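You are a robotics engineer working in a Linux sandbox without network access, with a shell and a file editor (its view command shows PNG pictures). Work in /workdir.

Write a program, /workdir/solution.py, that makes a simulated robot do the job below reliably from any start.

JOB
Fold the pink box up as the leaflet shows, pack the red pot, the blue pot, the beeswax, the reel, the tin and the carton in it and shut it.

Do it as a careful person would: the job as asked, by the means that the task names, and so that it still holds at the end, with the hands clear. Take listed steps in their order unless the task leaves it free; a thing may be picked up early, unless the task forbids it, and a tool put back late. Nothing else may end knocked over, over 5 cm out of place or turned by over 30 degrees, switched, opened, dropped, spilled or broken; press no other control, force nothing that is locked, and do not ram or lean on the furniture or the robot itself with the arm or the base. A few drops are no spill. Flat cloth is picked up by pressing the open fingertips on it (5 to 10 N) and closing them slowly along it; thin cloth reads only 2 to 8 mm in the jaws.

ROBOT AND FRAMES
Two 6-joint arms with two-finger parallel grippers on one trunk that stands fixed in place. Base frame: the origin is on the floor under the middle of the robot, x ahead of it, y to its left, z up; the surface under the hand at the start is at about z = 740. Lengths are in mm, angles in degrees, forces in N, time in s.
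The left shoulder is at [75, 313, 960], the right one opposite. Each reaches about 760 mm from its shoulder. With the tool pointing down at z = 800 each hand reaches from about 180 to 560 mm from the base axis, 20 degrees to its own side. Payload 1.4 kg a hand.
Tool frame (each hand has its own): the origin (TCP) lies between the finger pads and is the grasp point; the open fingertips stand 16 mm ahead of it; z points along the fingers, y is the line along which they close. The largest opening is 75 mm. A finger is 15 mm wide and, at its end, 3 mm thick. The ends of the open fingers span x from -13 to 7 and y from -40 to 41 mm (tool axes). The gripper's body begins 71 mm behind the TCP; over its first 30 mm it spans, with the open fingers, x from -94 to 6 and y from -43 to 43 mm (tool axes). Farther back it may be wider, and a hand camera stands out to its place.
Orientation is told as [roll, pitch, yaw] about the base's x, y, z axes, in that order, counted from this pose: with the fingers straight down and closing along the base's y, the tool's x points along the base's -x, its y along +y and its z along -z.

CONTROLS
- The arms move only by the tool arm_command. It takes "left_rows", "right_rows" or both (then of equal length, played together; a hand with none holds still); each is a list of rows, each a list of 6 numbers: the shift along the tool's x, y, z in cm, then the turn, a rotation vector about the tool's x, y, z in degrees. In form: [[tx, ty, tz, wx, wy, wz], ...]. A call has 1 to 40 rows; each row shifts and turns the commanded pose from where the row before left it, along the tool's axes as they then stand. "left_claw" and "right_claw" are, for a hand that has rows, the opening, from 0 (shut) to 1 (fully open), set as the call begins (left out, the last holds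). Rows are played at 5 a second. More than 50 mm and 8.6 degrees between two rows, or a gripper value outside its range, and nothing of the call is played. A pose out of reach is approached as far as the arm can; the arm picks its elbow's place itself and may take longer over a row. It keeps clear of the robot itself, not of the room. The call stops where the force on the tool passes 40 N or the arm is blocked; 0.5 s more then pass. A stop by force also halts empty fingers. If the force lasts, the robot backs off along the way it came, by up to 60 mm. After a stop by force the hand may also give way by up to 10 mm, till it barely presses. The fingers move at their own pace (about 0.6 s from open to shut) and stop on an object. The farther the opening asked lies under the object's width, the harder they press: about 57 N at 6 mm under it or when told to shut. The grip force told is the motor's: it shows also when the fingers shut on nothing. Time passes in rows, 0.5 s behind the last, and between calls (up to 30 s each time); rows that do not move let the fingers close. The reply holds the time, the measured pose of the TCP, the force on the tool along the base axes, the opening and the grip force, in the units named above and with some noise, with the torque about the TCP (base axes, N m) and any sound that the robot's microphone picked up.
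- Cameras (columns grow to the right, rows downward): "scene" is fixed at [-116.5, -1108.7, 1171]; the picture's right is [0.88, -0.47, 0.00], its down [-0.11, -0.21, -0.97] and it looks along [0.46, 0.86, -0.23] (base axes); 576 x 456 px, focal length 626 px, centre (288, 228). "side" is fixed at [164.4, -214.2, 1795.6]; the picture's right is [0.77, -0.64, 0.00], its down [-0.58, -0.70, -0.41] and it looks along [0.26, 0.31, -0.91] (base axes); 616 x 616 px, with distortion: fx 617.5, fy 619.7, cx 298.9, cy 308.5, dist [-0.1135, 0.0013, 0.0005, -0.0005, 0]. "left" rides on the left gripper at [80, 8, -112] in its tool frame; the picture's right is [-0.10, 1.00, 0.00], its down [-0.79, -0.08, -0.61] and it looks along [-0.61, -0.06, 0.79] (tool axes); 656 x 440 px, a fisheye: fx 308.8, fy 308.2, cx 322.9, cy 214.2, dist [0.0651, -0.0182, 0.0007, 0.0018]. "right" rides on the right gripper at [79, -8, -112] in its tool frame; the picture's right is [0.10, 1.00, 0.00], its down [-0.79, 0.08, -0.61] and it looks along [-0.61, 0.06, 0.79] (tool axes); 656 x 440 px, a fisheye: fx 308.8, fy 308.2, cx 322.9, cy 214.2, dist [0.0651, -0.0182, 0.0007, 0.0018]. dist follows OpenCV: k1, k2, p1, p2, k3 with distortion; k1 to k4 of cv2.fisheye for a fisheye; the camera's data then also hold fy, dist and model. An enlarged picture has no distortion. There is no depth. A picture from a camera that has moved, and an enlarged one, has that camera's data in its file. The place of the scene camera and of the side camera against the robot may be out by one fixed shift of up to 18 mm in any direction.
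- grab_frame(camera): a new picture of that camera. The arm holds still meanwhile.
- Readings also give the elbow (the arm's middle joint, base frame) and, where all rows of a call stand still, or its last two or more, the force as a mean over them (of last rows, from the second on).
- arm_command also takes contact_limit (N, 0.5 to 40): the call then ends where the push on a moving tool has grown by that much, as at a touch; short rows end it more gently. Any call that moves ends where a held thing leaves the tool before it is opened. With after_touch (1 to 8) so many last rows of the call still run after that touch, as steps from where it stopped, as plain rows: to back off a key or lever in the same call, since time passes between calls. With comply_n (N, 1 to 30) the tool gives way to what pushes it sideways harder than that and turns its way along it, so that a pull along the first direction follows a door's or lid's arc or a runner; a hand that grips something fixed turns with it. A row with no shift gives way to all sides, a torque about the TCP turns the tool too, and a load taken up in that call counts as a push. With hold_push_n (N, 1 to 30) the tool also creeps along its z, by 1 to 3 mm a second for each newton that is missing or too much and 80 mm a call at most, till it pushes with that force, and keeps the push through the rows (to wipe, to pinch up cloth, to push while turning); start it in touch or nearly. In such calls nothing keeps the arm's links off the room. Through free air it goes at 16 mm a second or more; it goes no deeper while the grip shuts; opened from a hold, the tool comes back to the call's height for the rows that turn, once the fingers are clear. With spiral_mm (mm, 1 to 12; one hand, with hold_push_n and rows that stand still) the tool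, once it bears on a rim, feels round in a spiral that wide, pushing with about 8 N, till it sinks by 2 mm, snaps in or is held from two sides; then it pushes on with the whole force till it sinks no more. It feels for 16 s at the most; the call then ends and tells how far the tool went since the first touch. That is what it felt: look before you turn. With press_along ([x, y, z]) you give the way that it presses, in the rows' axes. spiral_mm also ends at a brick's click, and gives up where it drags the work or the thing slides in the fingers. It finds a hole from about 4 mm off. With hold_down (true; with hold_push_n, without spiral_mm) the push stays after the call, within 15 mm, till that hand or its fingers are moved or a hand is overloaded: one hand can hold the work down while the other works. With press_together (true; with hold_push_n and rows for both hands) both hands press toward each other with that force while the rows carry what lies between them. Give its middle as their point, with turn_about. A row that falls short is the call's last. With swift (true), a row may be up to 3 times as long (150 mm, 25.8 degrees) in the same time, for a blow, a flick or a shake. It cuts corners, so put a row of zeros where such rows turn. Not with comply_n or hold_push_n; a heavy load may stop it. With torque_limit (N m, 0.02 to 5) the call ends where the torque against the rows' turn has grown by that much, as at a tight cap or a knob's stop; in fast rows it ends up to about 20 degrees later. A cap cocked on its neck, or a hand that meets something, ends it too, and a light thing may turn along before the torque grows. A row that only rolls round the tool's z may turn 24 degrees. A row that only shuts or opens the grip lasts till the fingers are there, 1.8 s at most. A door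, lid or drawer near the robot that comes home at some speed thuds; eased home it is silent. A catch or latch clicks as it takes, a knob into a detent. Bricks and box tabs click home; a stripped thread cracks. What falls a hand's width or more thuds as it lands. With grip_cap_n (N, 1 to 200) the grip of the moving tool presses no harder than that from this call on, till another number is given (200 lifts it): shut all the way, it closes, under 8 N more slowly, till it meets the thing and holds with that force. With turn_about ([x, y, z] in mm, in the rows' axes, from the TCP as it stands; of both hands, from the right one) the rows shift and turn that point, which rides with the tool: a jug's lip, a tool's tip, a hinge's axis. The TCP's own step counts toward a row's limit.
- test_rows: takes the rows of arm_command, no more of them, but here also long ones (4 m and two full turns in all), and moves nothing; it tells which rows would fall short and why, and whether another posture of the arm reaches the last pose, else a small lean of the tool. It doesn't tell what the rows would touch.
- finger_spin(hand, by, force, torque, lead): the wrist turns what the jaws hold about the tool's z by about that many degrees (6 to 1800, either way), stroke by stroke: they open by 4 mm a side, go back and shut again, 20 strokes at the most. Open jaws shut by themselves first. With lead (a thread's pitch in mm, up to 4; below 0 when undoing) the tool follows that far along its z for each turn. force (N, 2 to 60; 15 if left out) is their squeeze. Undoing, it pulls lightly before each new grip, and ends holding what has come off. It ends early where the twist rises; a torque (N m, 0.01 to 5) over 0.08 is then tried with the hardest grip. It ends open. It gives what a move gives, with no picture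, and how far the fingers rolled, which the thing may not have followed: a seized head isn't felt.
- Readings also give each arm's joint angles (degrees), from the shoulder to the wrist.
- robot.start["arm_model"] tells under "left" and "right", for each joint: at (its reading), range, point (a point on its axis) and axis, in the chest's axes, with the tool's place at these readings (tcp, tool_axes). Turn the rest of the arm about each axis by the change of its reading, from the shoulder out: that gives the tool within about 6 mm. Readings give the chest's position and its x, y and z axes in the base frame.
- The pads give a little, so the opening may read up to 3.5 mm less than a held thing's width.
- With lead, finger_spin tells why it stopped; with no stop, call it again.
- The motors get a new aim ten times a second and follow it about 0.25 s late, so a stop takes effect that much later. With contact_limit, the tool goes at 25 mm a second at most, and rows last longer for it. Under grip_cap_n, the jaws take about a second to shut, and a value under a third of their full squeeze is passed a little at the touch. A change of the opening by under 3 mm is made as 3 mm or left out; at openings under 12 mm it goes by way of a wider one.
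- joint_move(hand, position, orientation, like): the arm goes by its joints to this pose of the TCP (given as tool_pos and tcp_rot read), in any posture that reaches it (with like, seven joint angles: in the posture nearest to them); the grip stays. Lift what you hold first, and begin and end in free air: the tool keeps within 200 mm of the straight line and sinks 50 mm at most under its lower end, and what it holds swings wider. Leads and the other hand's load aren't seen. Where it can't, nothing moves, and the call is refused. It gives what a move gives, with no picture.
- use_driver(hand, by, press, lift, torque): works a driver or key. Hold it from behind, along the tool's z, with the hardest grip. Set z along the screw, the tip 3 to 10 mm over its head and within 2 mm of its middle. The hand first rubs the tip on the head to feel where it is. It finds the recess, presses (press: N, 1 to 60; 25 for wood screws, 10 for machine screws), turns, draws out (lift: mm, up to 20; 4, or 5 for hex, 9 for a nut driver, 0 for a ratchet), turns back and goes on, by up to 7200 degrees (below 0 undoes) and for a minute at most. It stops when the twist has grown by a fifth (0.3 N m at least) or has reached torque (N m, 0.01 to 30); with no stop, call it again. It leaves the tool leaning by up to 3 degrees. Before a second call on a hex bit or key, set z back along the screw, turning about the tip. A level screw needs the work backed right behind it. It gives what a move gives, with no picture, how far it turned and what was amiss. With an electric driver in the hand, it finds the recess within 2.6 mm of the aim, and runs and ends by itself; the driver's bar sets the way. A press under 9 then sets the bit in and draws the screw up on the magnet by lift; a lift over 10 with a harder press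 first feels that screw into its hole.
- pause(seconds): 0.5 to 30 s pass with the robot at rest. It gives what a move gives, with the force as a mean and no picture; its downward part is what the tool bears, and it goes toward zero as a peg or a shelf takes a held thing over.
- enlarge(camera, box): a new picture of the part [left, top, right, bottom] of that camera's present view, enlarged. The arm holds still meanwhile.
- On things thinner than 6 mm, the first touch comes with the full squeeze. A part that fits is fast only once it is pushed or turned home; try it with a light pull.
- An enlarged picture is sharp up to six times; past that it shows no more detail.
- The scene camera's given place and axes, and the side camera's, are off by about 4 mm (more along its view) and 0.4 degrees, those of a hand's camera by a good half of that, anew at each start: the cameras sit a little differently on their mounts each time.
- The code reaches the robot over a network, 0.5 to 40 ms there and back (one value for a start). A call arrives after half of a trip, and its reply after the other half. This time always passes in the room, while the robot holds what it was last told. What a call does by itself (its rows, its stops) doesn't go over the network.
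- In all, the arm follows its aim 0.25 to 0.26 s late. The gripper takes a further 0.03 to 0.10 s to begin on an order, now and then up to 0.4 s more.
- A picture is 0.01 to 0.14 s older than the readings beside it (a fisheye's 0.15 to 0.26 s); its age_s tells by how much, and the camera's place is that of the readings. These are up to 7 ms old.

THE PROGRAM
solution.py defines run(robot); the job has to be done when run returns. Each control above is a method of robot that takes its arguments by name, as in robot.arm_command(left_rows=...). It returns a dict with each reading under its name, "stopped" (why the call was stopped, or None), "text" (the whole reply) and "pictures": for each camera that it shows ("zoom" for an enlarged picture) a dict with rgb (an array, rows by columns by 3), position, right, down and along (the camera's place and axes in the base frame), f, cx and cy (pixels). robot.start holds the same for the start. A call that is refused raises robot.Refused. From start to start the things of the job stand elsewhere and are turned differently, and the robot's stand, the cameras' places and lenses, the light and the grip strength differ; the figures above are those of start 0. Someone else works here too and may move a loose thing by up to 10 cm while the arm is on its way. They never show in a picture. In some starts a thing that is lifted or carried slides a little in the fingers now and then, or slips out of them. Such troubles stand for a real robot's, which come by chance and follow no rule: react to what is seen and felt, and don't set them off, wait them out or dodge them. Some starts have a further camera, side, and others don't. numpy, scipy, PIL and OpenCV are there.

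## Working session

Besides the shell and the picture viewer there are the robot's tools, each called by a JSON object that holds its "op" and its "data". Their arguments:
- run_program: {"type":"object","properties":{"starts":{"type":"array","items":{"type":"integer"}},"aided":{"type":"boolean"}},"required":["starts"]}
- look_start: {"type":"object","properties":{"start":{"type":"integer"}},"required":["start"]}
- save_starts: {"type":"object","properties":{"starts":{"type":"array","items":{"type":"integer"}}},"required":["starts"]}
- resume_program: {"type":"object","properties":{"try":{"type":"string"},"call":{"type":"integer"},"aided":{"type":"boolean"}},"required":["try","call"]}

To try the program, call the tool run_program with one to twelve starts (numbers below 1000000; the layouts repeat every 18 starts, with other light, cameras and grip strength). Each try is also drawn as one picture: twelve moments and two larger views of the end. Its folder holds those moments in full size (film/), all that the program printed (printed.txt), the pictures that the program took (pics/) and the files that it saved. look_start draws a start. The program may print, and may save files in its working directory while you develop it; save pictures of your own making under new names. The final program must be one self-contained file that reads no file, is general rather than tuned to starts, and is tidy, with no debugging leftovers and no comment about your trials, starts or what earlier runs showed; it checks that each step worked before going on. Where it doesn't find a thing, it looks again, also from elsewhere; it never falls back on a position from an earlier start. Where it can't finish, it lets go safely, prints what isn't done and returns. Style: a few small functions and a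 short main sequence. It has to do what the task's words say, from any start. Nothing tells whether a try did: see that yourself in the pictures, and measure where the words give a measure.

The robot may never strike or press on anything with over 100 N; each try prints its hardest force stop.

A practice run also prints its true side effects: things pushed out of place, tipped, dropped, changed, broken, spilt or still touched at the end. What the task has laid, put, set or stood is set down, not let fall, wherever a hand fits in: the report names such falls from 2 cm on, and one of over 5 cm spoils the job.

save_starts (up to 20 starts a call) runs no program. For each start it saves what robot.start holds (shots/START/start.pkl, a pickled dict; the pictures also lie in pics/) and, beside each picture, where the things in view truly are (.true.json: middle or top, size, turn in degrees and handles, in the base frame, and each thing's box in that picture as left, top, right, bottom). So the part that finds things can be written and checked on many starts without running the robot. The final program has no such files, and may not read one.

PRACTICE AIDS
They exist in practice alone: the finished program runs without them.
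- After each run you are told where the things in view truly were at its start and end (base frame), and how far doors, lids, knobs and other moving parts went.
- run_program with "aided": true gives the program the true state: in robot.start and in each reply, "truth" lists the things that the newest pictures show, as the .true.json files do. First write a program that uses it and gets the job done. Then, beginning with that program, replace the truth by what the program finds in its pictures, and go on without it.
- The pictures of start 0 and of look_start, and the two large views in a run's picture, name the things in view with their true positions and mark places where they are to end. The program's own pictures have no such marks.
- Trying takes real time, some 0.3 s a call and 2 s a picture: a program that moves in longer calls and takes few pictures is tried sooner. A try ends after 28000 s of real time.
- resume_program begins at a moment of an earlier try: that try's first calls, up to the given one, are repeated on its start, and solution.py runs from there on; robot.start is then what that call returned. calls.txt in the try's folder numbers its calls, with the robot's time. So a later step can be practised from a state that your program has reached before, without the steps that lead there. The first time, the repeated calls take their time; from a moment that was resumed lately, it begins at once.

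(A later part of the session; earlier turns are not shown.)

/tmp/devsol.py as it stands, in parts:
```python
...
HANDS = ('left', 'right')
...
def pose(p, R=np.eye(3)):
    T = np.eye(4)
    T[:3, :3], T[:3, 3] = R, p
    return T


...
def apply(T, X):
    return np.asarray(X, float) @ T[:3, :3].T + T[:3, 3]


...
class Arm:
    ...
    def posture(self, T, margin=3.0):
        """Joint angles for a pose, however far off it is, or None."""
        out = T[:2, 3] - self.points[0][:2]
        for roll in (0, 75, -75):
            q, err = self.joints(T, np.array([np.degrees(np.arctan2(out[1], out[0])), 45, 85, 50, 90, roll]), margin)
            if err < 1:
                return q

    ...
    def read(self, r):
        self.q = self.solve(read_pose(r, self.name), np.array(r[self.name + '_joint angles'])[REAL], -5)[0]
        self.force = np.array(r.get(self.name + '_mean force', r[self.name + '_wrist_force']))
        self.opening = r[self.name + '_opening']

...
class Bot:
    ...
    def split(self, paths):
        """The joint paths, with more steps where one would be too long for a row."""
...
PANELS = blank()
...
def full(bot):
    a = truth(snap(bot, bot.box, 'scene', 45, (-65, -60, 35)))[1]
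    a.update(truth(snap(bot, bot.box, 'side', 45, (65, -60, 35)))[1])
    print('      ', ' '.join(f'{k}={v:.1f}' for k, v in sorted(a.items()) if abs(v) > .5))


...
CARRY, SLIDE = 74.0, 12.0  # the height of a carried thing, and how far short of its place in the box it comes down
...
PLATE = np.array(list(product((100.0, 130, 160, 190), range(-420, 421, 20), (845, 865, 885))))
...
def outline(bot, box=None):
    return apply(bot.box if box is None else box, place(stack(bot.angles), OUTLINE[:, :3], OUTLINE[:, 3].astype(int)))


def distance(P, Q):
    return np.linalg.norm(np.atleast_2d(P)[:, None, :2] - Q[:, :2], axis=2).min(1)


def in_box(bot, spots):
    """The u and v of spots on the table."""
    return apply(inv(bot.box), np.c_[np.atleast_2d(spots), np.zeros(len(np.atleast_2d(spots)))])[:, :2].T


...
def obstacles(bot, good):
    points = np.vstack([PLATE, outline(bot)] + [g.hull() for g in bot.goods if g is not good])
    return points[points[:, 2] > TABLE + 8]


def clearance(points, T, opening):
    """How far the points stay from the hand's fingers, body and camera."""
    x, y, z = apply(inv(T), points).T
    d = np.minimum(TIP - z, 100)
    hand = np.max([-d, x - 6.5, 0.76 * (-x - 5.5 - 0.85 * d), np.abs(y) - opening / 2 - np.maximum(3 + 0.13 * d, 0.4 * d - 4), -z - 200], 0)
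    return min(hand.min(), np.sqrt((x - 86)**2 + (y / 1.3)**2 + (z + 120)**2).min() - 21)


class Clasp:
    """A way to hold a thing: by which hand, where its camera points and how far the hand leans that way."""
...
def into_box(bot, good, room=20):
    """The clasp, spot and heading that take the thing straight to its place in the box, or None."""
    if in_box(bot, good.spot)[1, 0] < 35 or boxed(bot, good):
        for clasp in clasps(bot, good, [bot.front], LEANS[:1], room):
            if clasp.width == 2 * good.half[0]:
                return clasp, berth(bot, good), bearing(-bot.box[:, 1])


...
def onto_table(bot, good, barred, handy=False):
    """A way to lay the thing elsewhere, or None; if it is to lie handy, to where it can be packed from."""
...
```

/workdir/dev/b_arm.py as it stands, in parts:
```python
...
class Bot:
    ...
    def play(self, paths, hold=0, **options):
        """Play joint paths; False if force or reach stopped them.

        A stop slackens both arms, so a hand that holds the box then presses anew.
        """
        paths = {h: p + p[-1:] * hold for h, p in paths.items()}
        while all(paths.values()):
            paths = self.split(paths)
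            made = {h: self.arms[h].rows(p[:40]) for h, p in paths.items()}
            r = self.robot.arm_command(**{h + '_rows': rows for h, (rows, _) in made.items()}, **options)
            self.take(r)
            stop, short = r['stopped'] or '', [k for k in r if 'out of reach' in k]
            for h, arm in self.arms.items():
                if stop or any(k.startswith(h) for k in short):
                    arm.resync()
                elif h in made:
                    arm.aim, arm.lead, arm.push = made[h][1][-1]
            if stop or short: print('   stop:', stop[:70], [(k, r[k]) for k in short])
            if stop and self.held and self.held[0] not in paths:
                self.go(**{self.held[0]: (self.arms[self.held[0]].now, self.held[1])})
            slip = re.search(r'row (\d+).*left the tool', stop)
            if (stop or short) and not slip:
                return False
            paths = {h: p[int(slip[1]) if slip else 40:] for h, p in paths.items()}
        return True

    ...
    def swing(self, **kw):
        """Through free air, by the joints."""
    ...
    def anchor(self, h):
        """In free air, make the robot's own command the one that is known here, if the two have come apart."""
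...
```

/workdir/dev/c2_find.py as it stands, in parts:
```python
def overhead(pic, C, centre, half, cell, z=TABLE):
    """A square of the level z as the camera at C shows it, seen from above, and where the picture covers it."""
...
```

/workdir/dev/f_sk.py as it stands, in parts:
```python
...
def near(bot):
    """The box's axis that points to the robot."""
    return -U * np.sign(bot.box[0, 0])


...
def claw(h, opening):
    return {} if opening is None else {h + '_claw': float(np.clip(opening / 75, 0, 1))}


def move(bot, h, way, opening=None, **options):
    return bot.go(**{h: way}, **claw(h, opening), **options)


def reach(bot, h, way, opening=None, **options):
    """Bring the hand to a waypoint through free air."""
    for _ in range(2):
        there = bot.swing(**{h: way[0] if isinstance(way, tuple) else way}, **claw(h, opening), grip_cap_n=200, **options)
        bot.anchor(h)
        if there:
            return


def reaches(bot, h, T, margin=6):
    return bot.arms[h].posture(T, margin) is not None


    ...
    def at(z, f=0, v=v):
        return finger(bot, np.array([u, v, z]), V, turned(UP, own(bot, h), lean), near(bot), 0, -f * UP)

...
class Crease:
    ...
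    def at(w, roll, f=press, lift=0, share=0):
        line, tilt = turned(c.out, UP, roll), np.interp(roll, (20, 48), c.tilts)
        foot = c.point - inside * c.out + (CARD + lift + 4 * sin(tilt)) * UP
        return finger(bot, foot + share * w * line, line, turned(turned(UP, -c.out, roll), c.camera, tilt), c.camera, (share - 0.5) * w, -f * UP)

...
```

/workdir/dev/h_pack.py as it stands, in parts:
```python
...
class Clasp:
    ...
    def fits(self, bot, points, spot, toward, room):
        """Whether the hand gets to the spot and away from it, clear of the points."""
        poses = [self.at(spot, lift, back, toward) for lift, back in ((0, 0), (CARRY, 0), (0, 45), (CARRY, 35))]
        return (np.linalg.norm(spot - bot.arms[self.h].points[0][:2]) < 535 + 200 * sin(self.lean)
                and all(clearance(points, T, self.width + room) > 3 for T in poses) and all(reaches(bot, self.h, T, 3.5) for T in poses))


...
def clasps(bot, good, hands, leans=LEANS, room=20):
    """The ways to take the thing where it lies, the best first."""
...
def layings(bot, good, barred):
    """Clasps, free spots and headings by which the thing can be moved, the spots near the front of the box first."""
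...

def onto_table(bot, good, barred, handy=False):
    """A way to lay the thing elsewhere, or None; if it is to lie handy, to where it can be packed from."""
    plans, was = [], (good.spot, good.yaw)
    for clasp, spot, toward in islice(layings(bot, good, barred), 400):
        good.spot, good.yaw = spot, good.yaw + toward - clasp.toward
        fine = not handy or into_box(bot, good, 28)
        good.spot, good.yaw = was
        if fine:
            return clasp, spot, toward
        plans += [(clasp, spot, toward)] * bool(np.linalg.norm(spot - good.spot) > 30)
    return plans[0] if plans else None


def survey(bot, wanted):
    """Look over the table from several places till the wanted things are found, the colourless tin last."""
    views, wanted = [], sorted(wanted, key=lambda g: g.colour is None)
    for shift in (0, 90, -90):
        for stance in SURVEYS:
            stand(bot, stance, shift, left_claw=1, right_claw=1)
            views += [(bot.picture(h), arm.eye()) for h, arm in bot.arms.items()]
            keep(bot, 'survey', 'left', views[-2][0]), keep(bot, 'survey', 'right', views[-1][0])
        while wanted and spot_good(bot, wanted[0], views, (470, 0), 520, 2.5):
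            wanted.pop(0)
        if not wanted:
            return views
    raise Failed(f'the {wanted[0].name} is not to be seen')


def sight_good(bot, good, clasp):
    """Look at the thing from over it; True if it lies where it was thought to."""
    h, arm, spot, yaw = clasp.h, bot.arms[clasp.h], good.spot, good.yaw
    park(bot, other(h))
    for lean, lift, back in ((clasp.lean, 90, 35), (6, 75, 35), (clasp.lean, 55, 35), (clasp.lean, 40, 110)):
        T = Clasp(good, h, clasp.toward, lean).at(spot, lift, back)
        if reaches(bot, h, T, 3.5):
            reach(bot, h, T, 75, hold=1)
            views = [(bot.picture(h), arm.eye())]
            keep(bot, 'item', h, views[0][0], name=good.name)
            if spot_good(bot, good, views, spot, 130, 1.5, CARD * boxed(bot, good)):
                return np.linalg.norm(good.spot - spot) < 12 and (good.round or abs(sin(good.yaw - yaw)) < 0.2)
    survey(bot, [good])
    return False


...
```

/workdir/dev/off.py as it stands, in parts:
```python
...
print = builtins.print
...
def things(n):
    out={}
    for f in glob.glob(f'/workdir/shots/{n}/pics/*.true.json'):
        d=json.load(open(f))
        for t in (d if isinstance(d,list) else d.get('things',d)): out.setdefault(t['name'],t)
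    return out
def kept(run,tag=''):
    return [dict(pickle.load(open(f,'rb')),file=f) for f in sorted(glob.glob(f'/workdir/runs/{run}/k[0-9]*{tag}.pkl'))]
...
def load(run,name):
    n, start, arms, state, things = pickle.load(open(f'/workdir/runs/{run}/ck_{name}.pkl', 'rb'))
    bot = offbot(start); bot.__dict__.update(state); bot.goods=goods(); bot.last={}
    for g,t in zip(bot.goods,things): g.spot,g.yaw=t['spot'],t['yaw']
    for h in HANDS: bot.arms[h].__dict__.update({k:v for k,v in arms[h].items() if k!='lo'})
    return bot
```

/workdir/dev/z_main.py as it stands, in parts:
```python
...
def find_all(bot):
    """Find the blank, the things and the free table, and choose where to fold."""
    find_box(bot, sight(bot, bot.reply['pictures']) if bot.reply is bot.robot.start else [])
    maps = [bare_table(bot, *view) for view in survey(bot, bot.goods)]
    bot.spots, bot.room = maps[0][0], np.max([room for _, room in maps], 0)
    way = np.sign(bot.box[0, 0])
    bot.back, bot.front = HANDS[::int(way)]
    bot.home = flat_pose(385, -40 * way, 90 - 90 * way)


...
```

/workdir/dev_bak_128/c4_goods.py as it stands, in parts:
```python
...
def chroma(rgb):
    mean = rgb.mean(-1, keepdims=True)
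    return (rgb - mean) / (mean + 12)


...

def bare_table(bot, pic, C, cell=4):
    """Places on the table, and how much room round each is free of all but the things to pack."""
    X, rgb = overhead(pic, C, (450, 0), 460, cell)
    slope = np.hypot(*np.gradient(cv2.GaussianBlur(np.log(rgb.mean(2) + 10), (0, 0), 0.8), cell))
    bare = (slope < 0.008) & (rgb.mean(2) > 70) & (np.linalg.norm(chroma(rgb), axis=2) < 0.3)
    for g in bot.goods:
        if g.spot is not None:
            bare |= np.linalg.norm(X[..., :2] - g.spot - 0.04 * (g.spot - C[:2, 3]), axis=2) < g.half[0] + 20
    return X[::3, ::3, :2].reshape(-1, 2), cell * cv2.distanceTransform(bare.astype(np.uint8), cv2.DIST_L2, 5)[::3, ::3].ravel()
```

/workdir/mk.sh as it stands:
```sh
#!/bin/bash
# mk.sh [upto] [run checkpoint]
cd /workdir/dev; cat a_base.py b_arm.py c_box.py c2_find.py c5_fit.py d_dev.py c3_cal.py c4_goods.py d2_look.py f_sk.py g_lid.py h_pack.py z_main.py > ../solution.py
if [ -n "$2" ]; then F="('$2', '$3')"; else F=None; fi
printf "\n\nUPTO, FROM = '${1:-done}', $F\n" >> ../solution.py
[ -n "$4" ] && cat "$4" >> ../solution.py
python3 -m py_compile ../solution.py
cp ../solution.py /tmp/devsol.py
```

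```bash
cd /workdir && cat > /tmp/t3.py <<'E'
exec(open('/workdir/dev/off.py').read())
import time
bot=load('136_start159','tray')
u, v = in_box(bot, bot.spots)
bot.room[(u * near(bot)[0] < 70) & (np.abs(u) < 125) & (np.abs(v + 15) < 165)] = 99
G={g.name:g for g in bot.goods}
for n,p in (('red pot',(-2,-136)),('blue pot',(-75,-164)),('beeswax',(60,-172)),('reel',(120,-127))):
    G[n].spot=apply(bot.box,[*p,0])[:2]
for g in bot.goods: print(g.name,g.spot,g.yaw,bool(into_box(bot,g)))
c=G['carton']; c.spot=np.array([603,78.]); c.yaw=96
t=time.time(); p=onto_table(bot,c,v>30,True); print(p[0].__dict__,p[1:],time.time()-t)
c.yaw+=p[2]-p[0].toward; c.spot=p[1]
print('handy',into_box(bot,c,28),into_box(bot,c,20))
for s in (p[1],(263.8,-134),(258.3,-136.5)):
    c.spot=np.array(s); 
    pts=obstacles(bot,c)
    for h in HANDS:
      for tw in c.yaw+np.arange(0,360,90):
        for lean in (25,12,0):
            k=Clasp(c,h,tw,lean)
            poses=[k.at(c.spot,l,b,tw) for l,b in ((0,0),(CARRY,0),(0,45),(CARRY,35))]
            r=[reaches(bot,h,T,3.5) for T in poses]
            if all(r): print(s,h,round(tw%360),lean,k.width,[round(clearance(pts,T,k.width+20)) for T in poses],[round(clearance(PLATE,T,k.width+20)) for T in poses],[round(bot.arms[h].posture(T,3.5)[2]) for T in poses])
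E
python3 /tmp/t3.py
```

```text
red pot [ 385.1  -172.04] 0.0 True
blue pot [ 311.8  -199.25] 0.0 True
beeswax [ 446.71 -208.71] 0.0 True
reel [ 507.19 -164.36] 0.0 True
tin [ 600. -110.] 0.0 True
carton [600.  75.] 90.0 False
{'h': 'left', 'toward': np.int64(186), 'lean': 32, 'width': np.float64(50.0)} (array([ 266., -136.]), np.float64(55.3054805149838)) 4.666779279708862
handy None None
[ 266. -136.] left 55 25 50.0 [1, 21, 13, 32] [1, 21, 14, 32] [81, 75, 81, 73]
[ 266. -136.] left 55 12 50.0 [-11, 7, -2, 26] [-11, 7, -2, 26] [69, 62, 68, 58]
[ 266. -136.] left 55 0 50.0 [-21, -1, -19, 16] [-21, -1, -19, 16] [53, 45, 49, 36]
[ 266. -136.] left 145 25 34.0 [-9, 0, -9, 21] [-9, 0, -9, 21] [90, 85, 93, 86]
[ 266. -136.] left 145 12 34.0 [-6, 27, -1, 29] [-6, 27, -1, 29] [70, 64, 71, 61]
[ 266. -136.] right 325 12 34.0 [-6, 16, 7, 30] [-6, 16, 7, 30] [134, 128, 130, 123]
[ 266. -136.] right 325 0 34.0 [-16, -3, -15, 20] [-16, -3, -15, 20] [137, 132, 135, 127]
[ 266. -136.] right 145 25 34.0 [-9, 0, -9, 21] [-9, 0, -9, 21] [138, 132, 136, 128]
[ 266. -136.] right 145 12 34.0 [-6, 27, -1, 29] [-6, 27, -1, 29] [135, 129, 133, 126]
[ 266. -136.] right 145 0 34.0 [-10, 27, 12, 42] [-10, 31, 18, 42] [131, 125, 128, 121]
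[ 266. -136.] right 235 25 50.0 [-11, 0, -11, 11] [-11, 0, -11, 11] [150, 144, 151, 142]
[ 266. -136.] right 235 12 50.0 [-8, 12, -1, 26] [-8, 12, -1, 26] [137, 131, 136, 128]
[ 266. -136.] right 235 0 50.0 [-4, 24, 13, 27] [2, 24, 13, 27] [124, 119, 121, 115]
(263.8, -134) left 55 25 50.0 [-2, 18, 13, 29] [-2, 18, 15, 29] [82, 76, 82, 75]
(263.8, -134) left 55 12 50.0 [-14, 4, -2, 27] [-14, 4, -2, 27] [70, 63, 69, 60]
(263.8, -134) left 55 0 50.0 [-21, -1, -19, 13] [-21, -1, -19, 13] [55, 47, 51, 39]
(263.8, -134) left 145 25 34.0 [-12, 1, -12, 20] [-12, 1, -12, 20] [91, 86, 94, 87]
(263.8, -134) left 145 12 34.0 [-7, 26, -2, 26] [-7, 26, -2, 26] [71, 65, 72, 63]
(263.8, -134) right 325 12 34.0 [-8, 13, 7, 31] [-8, 13, 7, 31] [134, 128, 131, 123]
(263.8, -134) right 325 0 34.0 [-17, -3, -15, 18] [-17, -3, -15, 18] [137, 132, 135, 127]
(263.8, -134) right 145 25 34.0 [-12, 1, -12, 20] [-12, 1, -12, 20] [138, 132, 136, 128]
(263.8, -134) right 145 12 34.0 [-7, 26, -2, 26] [-7, 26, -2, 26] [136, 130, 133, 126]
(263.8, -134) right 145 0 34.0 [-12, 29, 14, 39] [-12, 29, 18, 39] [131, 126, 128, 122]
(263.8, -134) right 235 25 50.0 [-14, 0, -14, 10] [-14, 0, -14, 10] [150, 144, 151, 142]
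(263.8, -134) right 235 12 50.0 [-10, 11, -2, 23] [-10, 11, -2, 23] [137, 131, 136, 128]
(263.8, -134) right 235 0 50.0 [-4, 22, 10, 24] [1, 22, 10, 24] [124, 119, 122, 115]
(258.3, -136.5) left 55 25 50.0 [-5, 14, 10, 26] [-5, 14, 10, 26] [82, 77, 83, 75]
(258.3, -136.5) left 55 12 50.0 [-17, 0, -7, 22] [-17, 0, -7, 22] [70, 63, 69, 60]
(258.3, -136.5) left 55 0 50.0 [-25, -4, -23, 10] [-25, -4, -23, 10] [55, 46, 51, 38]
(258.3, -136.5) left 145 25 34.0 [-14, 2, -14, 17] [-14, 2, -14, 17] [91, 86, 94, 86]
(258.3, -136.5) left 145 12 34.0 [-11, 23, -2, 23] [-11, 23, -2, 23] [71, 65, 72, 63]
(258.3, -136.5) right 325 12 34.0 [-10, 10, 1, 25] [-10, 10, 1, 25] [136, 130, 132, 125]
(258.3, -136.5) right 325 0 34.0 [-21, -7, -20, 15] [-21, -7, -20, 15] [139, 133, 136, 129]
(258.3, -136.5) right 145 25 34.0 [-14, 2, -14, 17] [-14, 2, -14, 17] [140, 134, 137, 129]
(258.3, -136.5) right 145 12 34.0 [-11, 23, -2, 23] [-11, 23, -2, 23] [137, 131, 135, 127]
(258.3, -136.5) right 145 0 34.0 [-12, 25, 17, 36] [-12, 25, 18, 36] [133, 127, 130, 123]
(258.3, -136.5) right 235 25 50.0 [-17, 2, -17, 6] [-17, 2, -17, 6] [152, 145, 153, 143]
(258.3, -136.5) right 235 12 50.0 [-11, 6, -5, 20] [-11, 6, -5, 20] [138, 132, 138, 129]
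(258.3, -136.5) right 235 0 50.0 [-4, 19, 7, 21] [-4, 19, 7, 21] [126, 121, 123, 116]
```

```bash
cd /workdir && cat xp/re153.py; sed -n 1,200p dev/c3_cal.py; python3 - <<'E'
import re
p='/workdir/dev/b_arm.py'; s=open(p).read()
s=s.replace("""            stop, short = r['stopped'] or '', [k for k in r if 'out of reach' in k]
""","""            stop, short = r['stopped'] or '', [k for k in r if 'out of reach' in k]
            cut = re.search(r'row (\\d+): the arm would meet', r['text'])
""")
s=s.replace("""arm.aim, arm.lead, arm.push = made[h][1][-1]""","""arm.aim, arm.lead, arm.push = made[h][1][int(cut[1]) - 1 if cut else -1]""")
open(p,'w').write(s)
p='/workdir/dev/f_sk.py'; s=open(p).read()
old=s[s.index("def reach(bot"):s.index("def reaches(")]
new='''def reach(bot, h, way, opening=None, **options):
    """Bring the hand to a waypoint through free air; where the robot's body is in the way, it first draws off."""
    for again in (True, False):
        there = bot.swing(**{h: way[0] if isinstance(way, tuple) else way}, **claw(h, opening), grip_cap_n=200, **options)
        if again and "meet the robot's body" in bot.reply['text']:
            move(bot, h, pose([60, 0, 30]) @ bot.arms[h].now)
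        bot.anchor(h)
        if there:
            return


'''
s=s.replace(old,new)
open(p,'w').write(s)
p='/workdir/dev/h_pack.py'; s=open(p).read()
old=s[s.index("def onto_table("):s.index("def survey(")]
new='''def onto_table(bot, good, barred, handy=False):
    """A way to lay the thing where it can be taken again, or None; if it is to lie handy, best where it can be packed from."""
    was = good.spot, good.yaw
    wishes = [lambda: into_box(bot, good, 28), lambda: any(clasps(bot, good, [bot.front], room=28))] * handy
    for wish in wishes + [lambda: any(clasps(bot, good, bot.hands, room=28))]:
        for clasp, spot, toward in islice(layings(bot, good, barred), 700):
            good.spot, good.yaw = spot, good.yaw + toward - clasp.toward
            fine = (wish in wishes[:1] or np.linalg.norm(spot - was[0]) > 30) and wish()
            good.spot, good.yaw = was
            if fine:
                return clasp, spot, toward


'''
s=s.replace(old,new)
s=s.replace("all(clearance(points, T, self.width + room) > 3 for T in poses)","all(clearance(points, T, self.width + room) > max(3, room - 21) for T in poses)")
s=s.replace("        if reaches(bot, h, T, 3.5):\n            reach(bot, h, T, 75, hold=1)","        if reaches(bot, h, T, 3.5) and clearance(PLATE, T, 75) > 0:\n            reach(bot, h, T, 75, hold=1)")
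open(p,'w').write(s)
E
./mk.sh; python3 /tmp/t3.py | head -9
```

```text
def run(robot):
    global hold
    bot = resume(robot, '136_start153', 'raised')
    bot.take(robot.start)
    bot.watch = ('front', 'top', 'inner', 'fear+', 'fear-')
    bot.box = bot.delta @ true_box(robot.start) if truth(robot.start)[0] else flat_pose(392, -35, 2)
    print(truth(robot.start))
    f, b = bot.arms[bot.front], bot.arms[bot.back]
    f.resync()
    bot.anchor(bot.front)
    b.aim, b.lead, b.push = b.q.copy(), np.zeros(6), bot.held[1]
    bot.angles.update(front=0.0, roll=10.0)
    hold = lambda *a, **k: None
    n, plain = [0], look
    def counted(*a, **k):
        n[0] += 1
        if n[0] > 3:
            raise Failed('enough')
        return plain(*a, **k)
    globals()['look'] = counted
    try:
        fold_front(bot)
    except Failed as e:
        print('FAILED', e)


# Calibration

# Stances to look from, for the left hand (the right one mirrors it): fingertips, yaw, and lean toward +x and +y.
SURVEYS = [((420, 170, 980), 0, (22, 0)), ((340, 200, 990), 0, (0, 0)), ((440, 290, 960), 10, (30, 0)), ((400, 110, 975), -20, (20, 0))]
SIGHTS = [((300, 130, 880), -30, (0, 0)), ((290, 110, 810), -100, (0, -20)), ((420, 130, 800), 0, (20, 0)),
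          ((430, 110, 860), -70, (15, -15)), ((350, 170, 810), -50, (25, 15))]
# How far joints, camera mount and the arm's seat may be from what is told.
DOUBT = [0.6, 0.8, 0.8, 2.5, 1.5, 2.5, 2, 2, 2, 0.25, 0.25, 0.25, 10, 3, 3, 0.5, 0.8, 0.1]


def stand(bot, stance, shift=0.0, **options):
    (x, y, z), yaw, (ahead, aside) = stance
    ends = {}
    for h, arm in bot.arms.items():
        R = rotv([arm.side * aside, -ahead, 0]) @ rpy(0, 0, arm.side * yaw)
        ends[h] = pose([x, arm.side * y + shift, z] - TIP * R[:, 2], R)
    bot.swing(**ends, hold=1, **options)
    for h in HANDS:
        bot.anchor(h)


def sight(bot, pictures=None):
    """What both hand cameras tell of their poses against the flat blank."""
    shots = []
    for h, arm in bot.arms.items():
        view, C = View(bot.balanced(h, pictures[h]) if pictures else bot.picture(h)), arm.eye()
        guesses = blank_guesses(view.pic, C) + [bot.box] * (bot.box is not None)
        K, weight, good = max((fit_flat(view, inv(B) @ C) for B in guesses), key=lambda fit: fit[2])
        keep(bot, 'cal', h, view.pic, K=K, weight=weight, good=good)
        if good > 80:
            shots.append((h, arm.q, K, weight))
            B = C @ inv(K)
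            bot.box = flat_pose(B[0, 3], B[1, 3], bearing(B[:, 0]))
    return shots


def calibrate(bot, sets):
    """Fit both arms and the blank's pose in each set of shots; gives the worst shot's misfit."""
    def misfit(x):
        for arm, y in zip(bot.arms.values(), x[:36].reshape(2, 18)):
            arm.offset, arm.mount = y[:6], arm.told_mount @ nudge(y[6:12])
            arm.seat = pose(y[12:15]) @ about(arm.points[0], y[15:])
        out = [x[:36] / np.tile(DOUBT, 2)]
        for shots, y in zip(sets, x[36:].reshape(-1, 3)):
            bot.box = flat_pose(*y)
            for h, q, K, weight in shots:
                D = inv(bot.box @ K) @ bot.arms[h].eye(q)
                out.append(weight @ np.r_[D[:3, 3], vec(D[:3, :3])])
        return np.concatenate(out)

    rough = [bot.arms[h].eye(q) @ inv(K) for h, q, K, _ in (shots[-1] for shots in sets)]
    fit = least_squares(misfit, np.r_[np.zeros(36), np.ravel([[*B[:2, 3], bearing(B[:, 0])] for B in rough])], x_scale='jac', max_nfev=8)
    bot.fit = fit
    return np.linalg.norm(misfit(fit.x)[36:].reshape(-1, 6), axis=1).max()
red pot [ 385.1  -172.04] 0.0 True
blue pot [ 311.8  -199.25] 0.0 True
beeswax [ 446.71 -208.71] 0.0 True
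reel [ 507.19 -164.36] 0.0 True
tin [ 600. -110.] 0.0 True
carton [600.  75.] 90.0 False
{'h': 'left', 'toward': np.int64(96), 'lean': 46, 'width': np.float64(34.0)} (array([ 338., -316.]), np.float64(114.30081035758054)) 7.3224310874938965
handy None None
[ 338. -316.] right 114 25 34.0 [49, 57, 48, 66] [49, 57, 48, 66] [137, 132, 136, 128]
```

```bash
cd /workdir && cat > /tmp/t4.py <<'E'
exec(open('/workdir/dev/off.py').read())
import time
bot=load('136_start159','tray')
u, v = in_box(bot, bot.spots)
bot.room[(u * near(bot)[0] < 70) & (np.abs(u) < 125) & (np.abs(v + 15) < 165)] = 99
G={g.name:g for g in bot.goods}
for n,p in (('red pot',(-2,-136)),('blue pot',(-75,-164)),('beeswax',(60,-172)),('reel',(120,-127))):
    G[n].spot=apply(bot.box,[*p,0])[:2]
good=G['carton']; good.spot=np.array([603,78.]); good.yaw=96
img=np.full((900,900,3),255,np.uint8)
P=lambda p:(int(450-p[1]),int(900-p[0]))
points=obstacles(bot,good); barred=v>30
free = (bot.room > 36) & ~barred & (distance(bot.spots, np.array([g.spot for g in bot.goods if g is not good])) > 72)
free &= (distance(bot.spots, points) > 44) & ((np.abs(u) > 80) | (np.abs(v - 120) > 210))
for s,r,f in zip(bot.spots,bot.room,free):
    cv2.circle(img,P(s),3,(0,160,0) if f else (200,200,200) if r>36 else (255,255,255),-1)
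for p in outline(bot): cv2.circle(img,P(p),1,(200,0,200),-1)
for p in PLATE: cv2.circle(img,P(p),1,(0,0,0),-1)
for g in bot.goods: cv2.circle(img,P(g.spot),int(g.half[0]),(0,0,255),2)
L=list(islice(layings(bot,good,barred),3000))
print(len(L)); 
from collections import Counter
print(Counter((c.h,int(c.toward),c.lean) for c,_,_ in L))
for c,s,t in L: cv2.circle(img,P(s),5,(255,0,0),1)
cv2.imwrite('/workdir/pics/m1.png',img)
E
python3 /tmp/t4.py
```

```text
20
Counter({('left', 96, 46): 19, ('left', 186, 32): 1})
```

View /workdir/pics/m1.png

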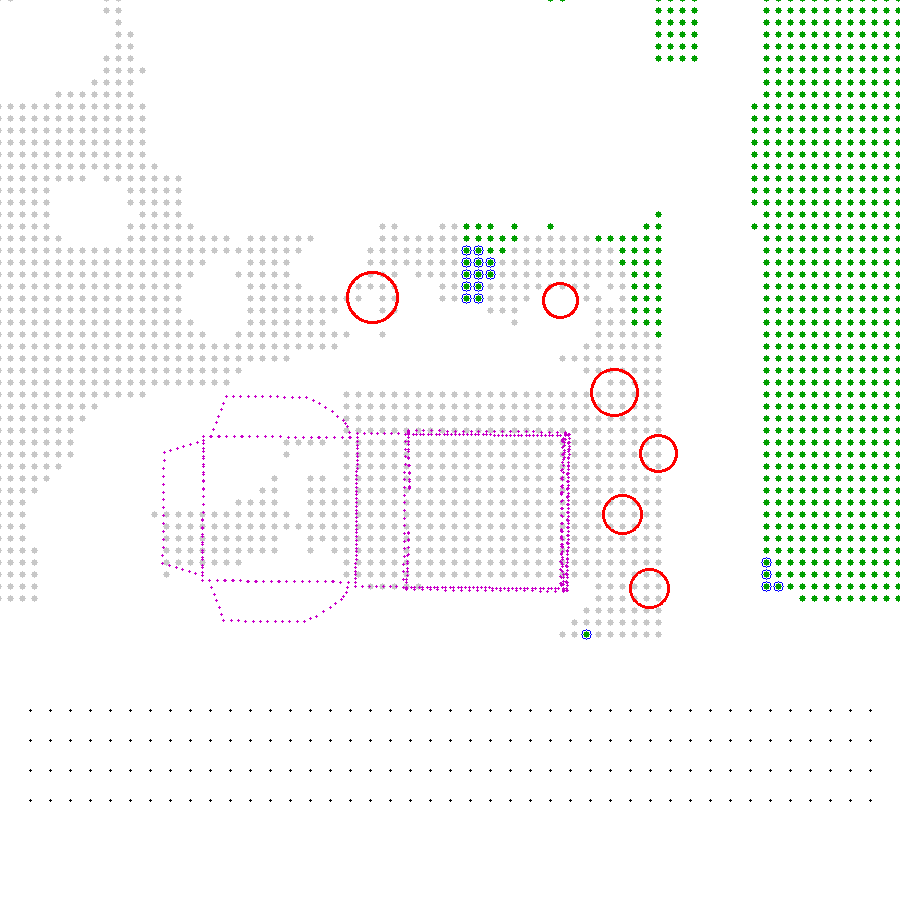

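```bash
cd /workdir && cat > /tmp/t5.py <<'E'
exec(open('/workdir/dev/off.py').read())
bot=load('136_start159','found')
K=[k for k in kept('136_start159','survey')][:8]
out=[]
for k in K[:6]:
    X,rgb=overhead(k['pic'],k['C'],(450,0),460,2)
    img=np.ascontiguousarray(np.uint8(rgb)[::-1,::-1,::-1])
    out.append(img)
print(out[0].shape)
cv2.imwrite('/workdir/pics/m1.png',np.vstack([np.hstack(out[:3]),np.hstack(out[3:6])]))
E
python3 /tmp/t5.py; cat dev/c2_find.py; sed -n 1,75p dev/c_box.py
```

```text
(461, 461, 3)


def overhead(pic, C, centre, half, cell, z=TABLE):
    """A square of the level z as the camera at C shows it, seen from above, and where the picture covers it."""
    s = np.arange(-half, half + cell / 2, cell)
    X = np.dstack([*np.meshgrid(centre[0] + s, centre[1] + s, indexing='ij'), np.full((len(s), len(s)), z)])
    c = apply(inv(C), X)
    q = (project(pic, c) - 0.5).astype(np.float32)
    rgb = cv2.remap(pic['rgb'], q[..., 0], q[..., 1], cv2.INTER_LINEAR).astype(np.float32)
    return X, rgb * (c[..., 2:] > 0)


def pink(rgb):
    r, g, b = np.moveaxis(rgb, -1, 0)
    return (r + b - 2 * g > 0.25 * (rgb.mean(-1) + 8)) & (r > b + 10)


def blank_guesses(pic, C, cell=6):
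    """The likeliest poses of the flat blank, one for each way round."""
    X, rgb = overhead(pic, C, (380, 0), 660, cell)
    evidence = np.where(pink(rgb), 1, -1.0 * (rgb.max(2) > 75)).astype(np.float32)
    n, found = 340 // cell, []
    for yaw in range(0, 360, 6):
        shape = np.zeros((2 * n + 1, 2 * n + 1), np.float32)
        for panel in PANELS.values():
            cv2.fillPoly(shape, [np.round((np.array(panel[3]) @ rotv([0, 0, yaw])[:2, :2].T)[:, ::-1] / cell + n).astype(np.int32)], 1)
        score = cv2.filter2D(evidence, -1, shape, borderType=cv2.BORDER_CONSTANT)
        found.append((score.max(), yaw, X.reshape(-1, 3)[score.argmax()]))
    best = max(found, key=lambda f: f[0])
    other = max((f for f in found if cos(f[1] - best[1]) < 0), key=lambda f: f[0])
    return [flat_pose(*f[2][:2], f[1]) for f in (best, other)]


# The box's shape, and how it is found in a picture

CARD = 3.0  # its thickness


def mirrored(half):
    return half + [(-u, v) for u, v in half[::-1]]


def blank():
    """The blank's panels: parent, a point on the crease, its axis, the outline and the outline's creased sides.

    'fear' and 'bear' are the side walls' front and back ears; + and - tell on which side of U a panel lies.
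    """
    panels = {
        'base': (None, (0, 0), (1, 0), mirrored([(76.5, 81.5), (76.5, -81.5)]), {0, 1, 2, 3}),
        'front': ('base', (0, -81.5), (-1, 0), mirrored([(78, -81.5), (78, -129.5)]), {1, 3}),
        'top': ('front', (0, -129.5), (-1, 0), mirrored([(73.4, -129.5), (73.4, -135.5)]), {1, 3}),
        'inner': ('top', (0, -135.5), (-1, 0), mirrored([(73.2, -135.5), (71, -182.7), (57.5, -182.7), (57.5, -185.7), (26, -185.7), (26, -182.7)]), {11}),
        'back': ('base', (0, 81.5), (1, 0), mirrored([(76.5, 129.5), (76.5, 81.5)]), {1, 3}),
        'lid': ('back', (0, 129.5), (1, 0), mirrored([(72.2, 283), (72.2, 129.5)]), {0, 1, 2, 3}),
        'flap': ('lid', (0, 283), (1, 0), mirrored([(55.7, 322.6), (67.5, 283)]), {1}),
    }
    for s, n in ((1, '+'), (-1, '-')):
        for name, parent, point, axis, outline, creased in (
                ('side', 'base', (76.5, 0), (0, -s), [(76.5, 78.7), (124.3, 78.7), (124.3, -78.5), (76.5, -78.5)], {0, 2, 3}),
                ('fear', 'side' + n, (0, -78.5), (-1, 0), [(79.7, -78.5), (122.7, -78.5), (122.7, -118.7), (112.8, -138), (79.7, -138)], {0}),
                ('bear', 'side' + n, (0, 78.7), (1, 0), [(79.7, 78.7), (122.7, 78.7), (122.7, 113.6), (112.6, 134), (79.7, 134)], {0}),
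                ('wing', 'lid', (72.2, 0), (0, -s), [(72.2, 276), (112.2, 261), (112.2, 180.4), (106.4, 168), (98, 155), (89.6, 144), (83, 139), (72.2, 136.7)], {7})):
            panels[name + n] = (parent, (s * point[0], point[1]), axis, [(s * u, v) for u, v in outline], creased)
    return panels


PANELS = blank()
NAMES = list(PANELS)
TRAY = np.array(list(product((-90, 90), (-60, 100), (0, 120))), float)  # the room it takes while it is tipped
SLOTS = [[(s * 23.8, -72.9), (s * 60.3, -72.9), (s * 60.3, -77.5), (s * 23.8, -77.5)] for s in (1, -1)]


def panel_poses(angles):
    """Where each panel is; 'roll' is shared by the two creases round the front wall's top."""
    out, angles = {'base': np.eye(4)}, dict(angles, top=angles.get('roll', 0) / 2, inner=angles.get('roll', 0) / 2)
    for n, (parent, point, axis, _, _) in PANELS.items():
        if parent:
            out[n] = out[parent] @ about(np.array([*point, CARD / 2]), np.array([*axis, 0]) * angles.get(n, 0.0))
    return out


def cut_edges(spacing=4.0):
    """Points on the cut edges of the flat blank, with outward normals and their panel's number."""
    out = []
    shapes = [(i, p[3], p[4], 1) for i, p in enumerate(PANELS.values())] + [(0, s, (), -1) for s in SLOTS]
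    for i, outline, creased, sign in shapes:
        P = np.array(outline, float)
        sign *= np.sign(cv2.contourArea(P.astype(np.float32), True))
        for j, (a, b) in enumerate(zip(P, np.roll(P, -1, 0))):
            length = np.linalg.norm(b - a)
            if j not in creased and length > 4:
                t, k = (b - a) / length, max(1, int((length - 2) / spacing))
                out += [[*(a + t * (1 + (m + 0.5) / k * (length - 2))), sign * t[1], -sign * t[0], i] for m in range(k)]
    out = np.array(out)
    zero = np.zeros((len(out), 1))
    return np.hstack([out[:, :2], zero]), np.hstack([out[:, 2:4], zero]), out[:, 4].astype(int)


EDGE_P, EDGE_N, EDGE_PANEL = cut_edges()


def inside(outline, P):
    A = np.array(outline, float)
    B = np.roll(A, -1, 0)
    x, y = P[:, :1], P[:, 1:2]
    cross = ((A[:, 1] > y) != (B[:, 1] > y)) & (x < A[:, 0] + (y - A[:, 1]) * (B[:, 0] - A[:, 0]) / (B[:, 1] - A[:, 1] + 1e-9))
```

View /workdir/pics/m1.png

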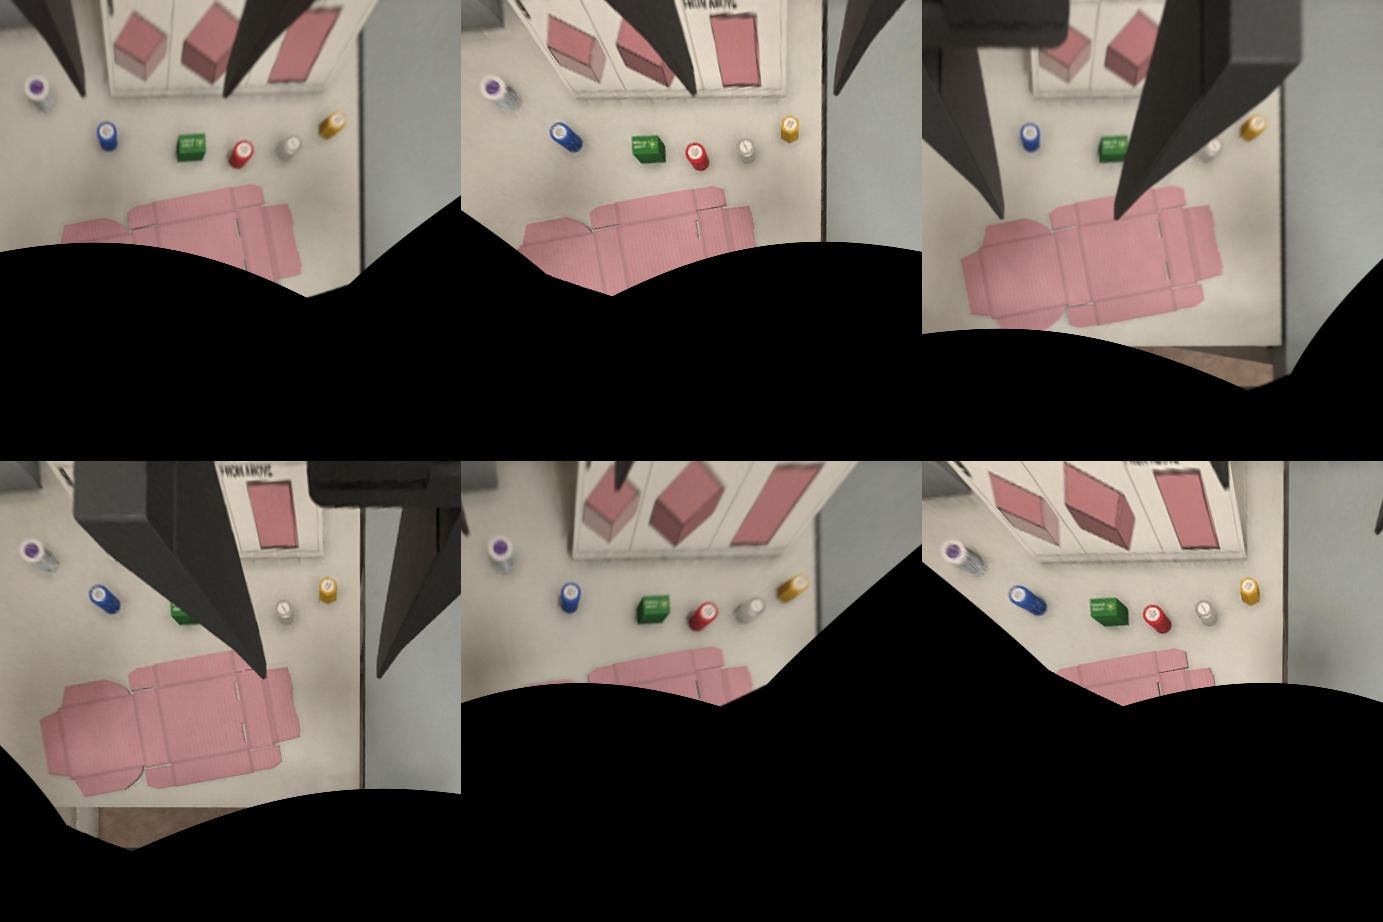

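```bash
cd /workdir && python3 - <<'E'
p='/workdir/dev/c4_goods.py'; s=open(p).read()
old=s[s.index("def bare_table("):]
new='''def bare_table(bot, views, cell=4):
    """Places on the table that the blank lies on, and how much room round each is free of all but the job's things."""
    rooms = []
    for pic, C in views:
        X, rgb = overhead(pic, C, (450, 0), 460, cell)
        slope = np.hypot(*np.gradient(cv2.GaussianBlur(np.log(rgb.mean(2) + 10), (0, 0), 0.8), cell))
        bare = np.uint8((slope < 0.008) & (rgb.mean(2) > 70) & (np.linalg.norm(chroma(rgb), axis=2) < 0.3))
        for g in bot.goods:
            bare[np.linalg.norm(X[..., :2] - g.spot - 0.04 * (g.spot - C[:2, 3]), axis=2) < g.half[0] + 20] = 1
        for panel in PANELS.values():
            corners = [np.int32((apply(bot.box, [(*p, 0) for p in panel[3]]) - X[0, 0])[:, 1::-1] / cell + 0.5)]
            cv2.polylines(cv2.fillPoly(bare, corners, 1), corners, True, 1, 7)
        rooms.append(cell * cv2.distanceTransform(bare, cv2.DIST_L2, 5)[::3, ::3])
    spots, room = X[::3, ::3, :2].reshape(-1, 2), np.max(rooms, 0)
    parts = cv2.connectedComponents(np.uint8(room > 20))[1].ravel()
    return spots, room.ravel() * (parts == parts[np.linalg.norm(spots - bot.box[:2, 3], axis=1).argmin()])
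'''
s=s.replace(old,new); open(p,'w').write(s)
p='/workdir/dev/z_main.py'; s=open(p).read()
s=s.replace("""    maps = [bare_table(bot, *view) for view in survey(bot, bot.goods)]
    bot.spots, bot.room = maps[0][0], np.max([room for _, room in maps], 0)
""","""    bot.spots, bot.room = bare_table(bot, survey(bot, bot.goods))
""")
open(p,'w').write(s)
E
./mk.sh; cat > /tmp/t6.py <<'E'
exec(open('/workdir/dev/off.py').read())
import glob
out=[]
runs=sorted(glob.glob('/workdir/runs/136_*'))+sorted(glob.glob('/workdir/runs/114_*'))[:8]
for d in runs:
    run=d.split('/')[-1]
    bot=load(run,'found')
    K=kept(run,'survey')[:8]
    views=[(k['pic'],k['C']) for k in K]
    old=bot.room
    spots,room=bare_table(bot,views)
    X,rgb=overhead(*views[2],(450,0),460,2); X,rgb2=overhead(*views[3],(450,0),460,2)
    img=np.ascontiguousarray(np.uint8(np.maximum(rgb,rgb2))[::-1,::-1,::-1])
    P=lambda p:(int(230-p[1]/2),int(230-(p[0]-450)/2))
    for s,a,b in zip(spots,old,room):
        if a>36 or b>36: cv2.circle(img,P(s),1,(0,160,0) if a>36 and b>36 else (255,0,0) if b>36 else (0,0,255),-1)
    cv2.putText(img,run,(5,390),0,.6,(255,255,255))
    out.append(img[50:400])
while len(out)%4: out.append(out[0]*0)
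cv2.imwrite('/workdir/pics/m1.png',np.vstack([np.hstack(out[i:i+4]) for i in range(0,len(out),4)]))
E
python3 /tmp/t6.py
```

```text
(no output)
```

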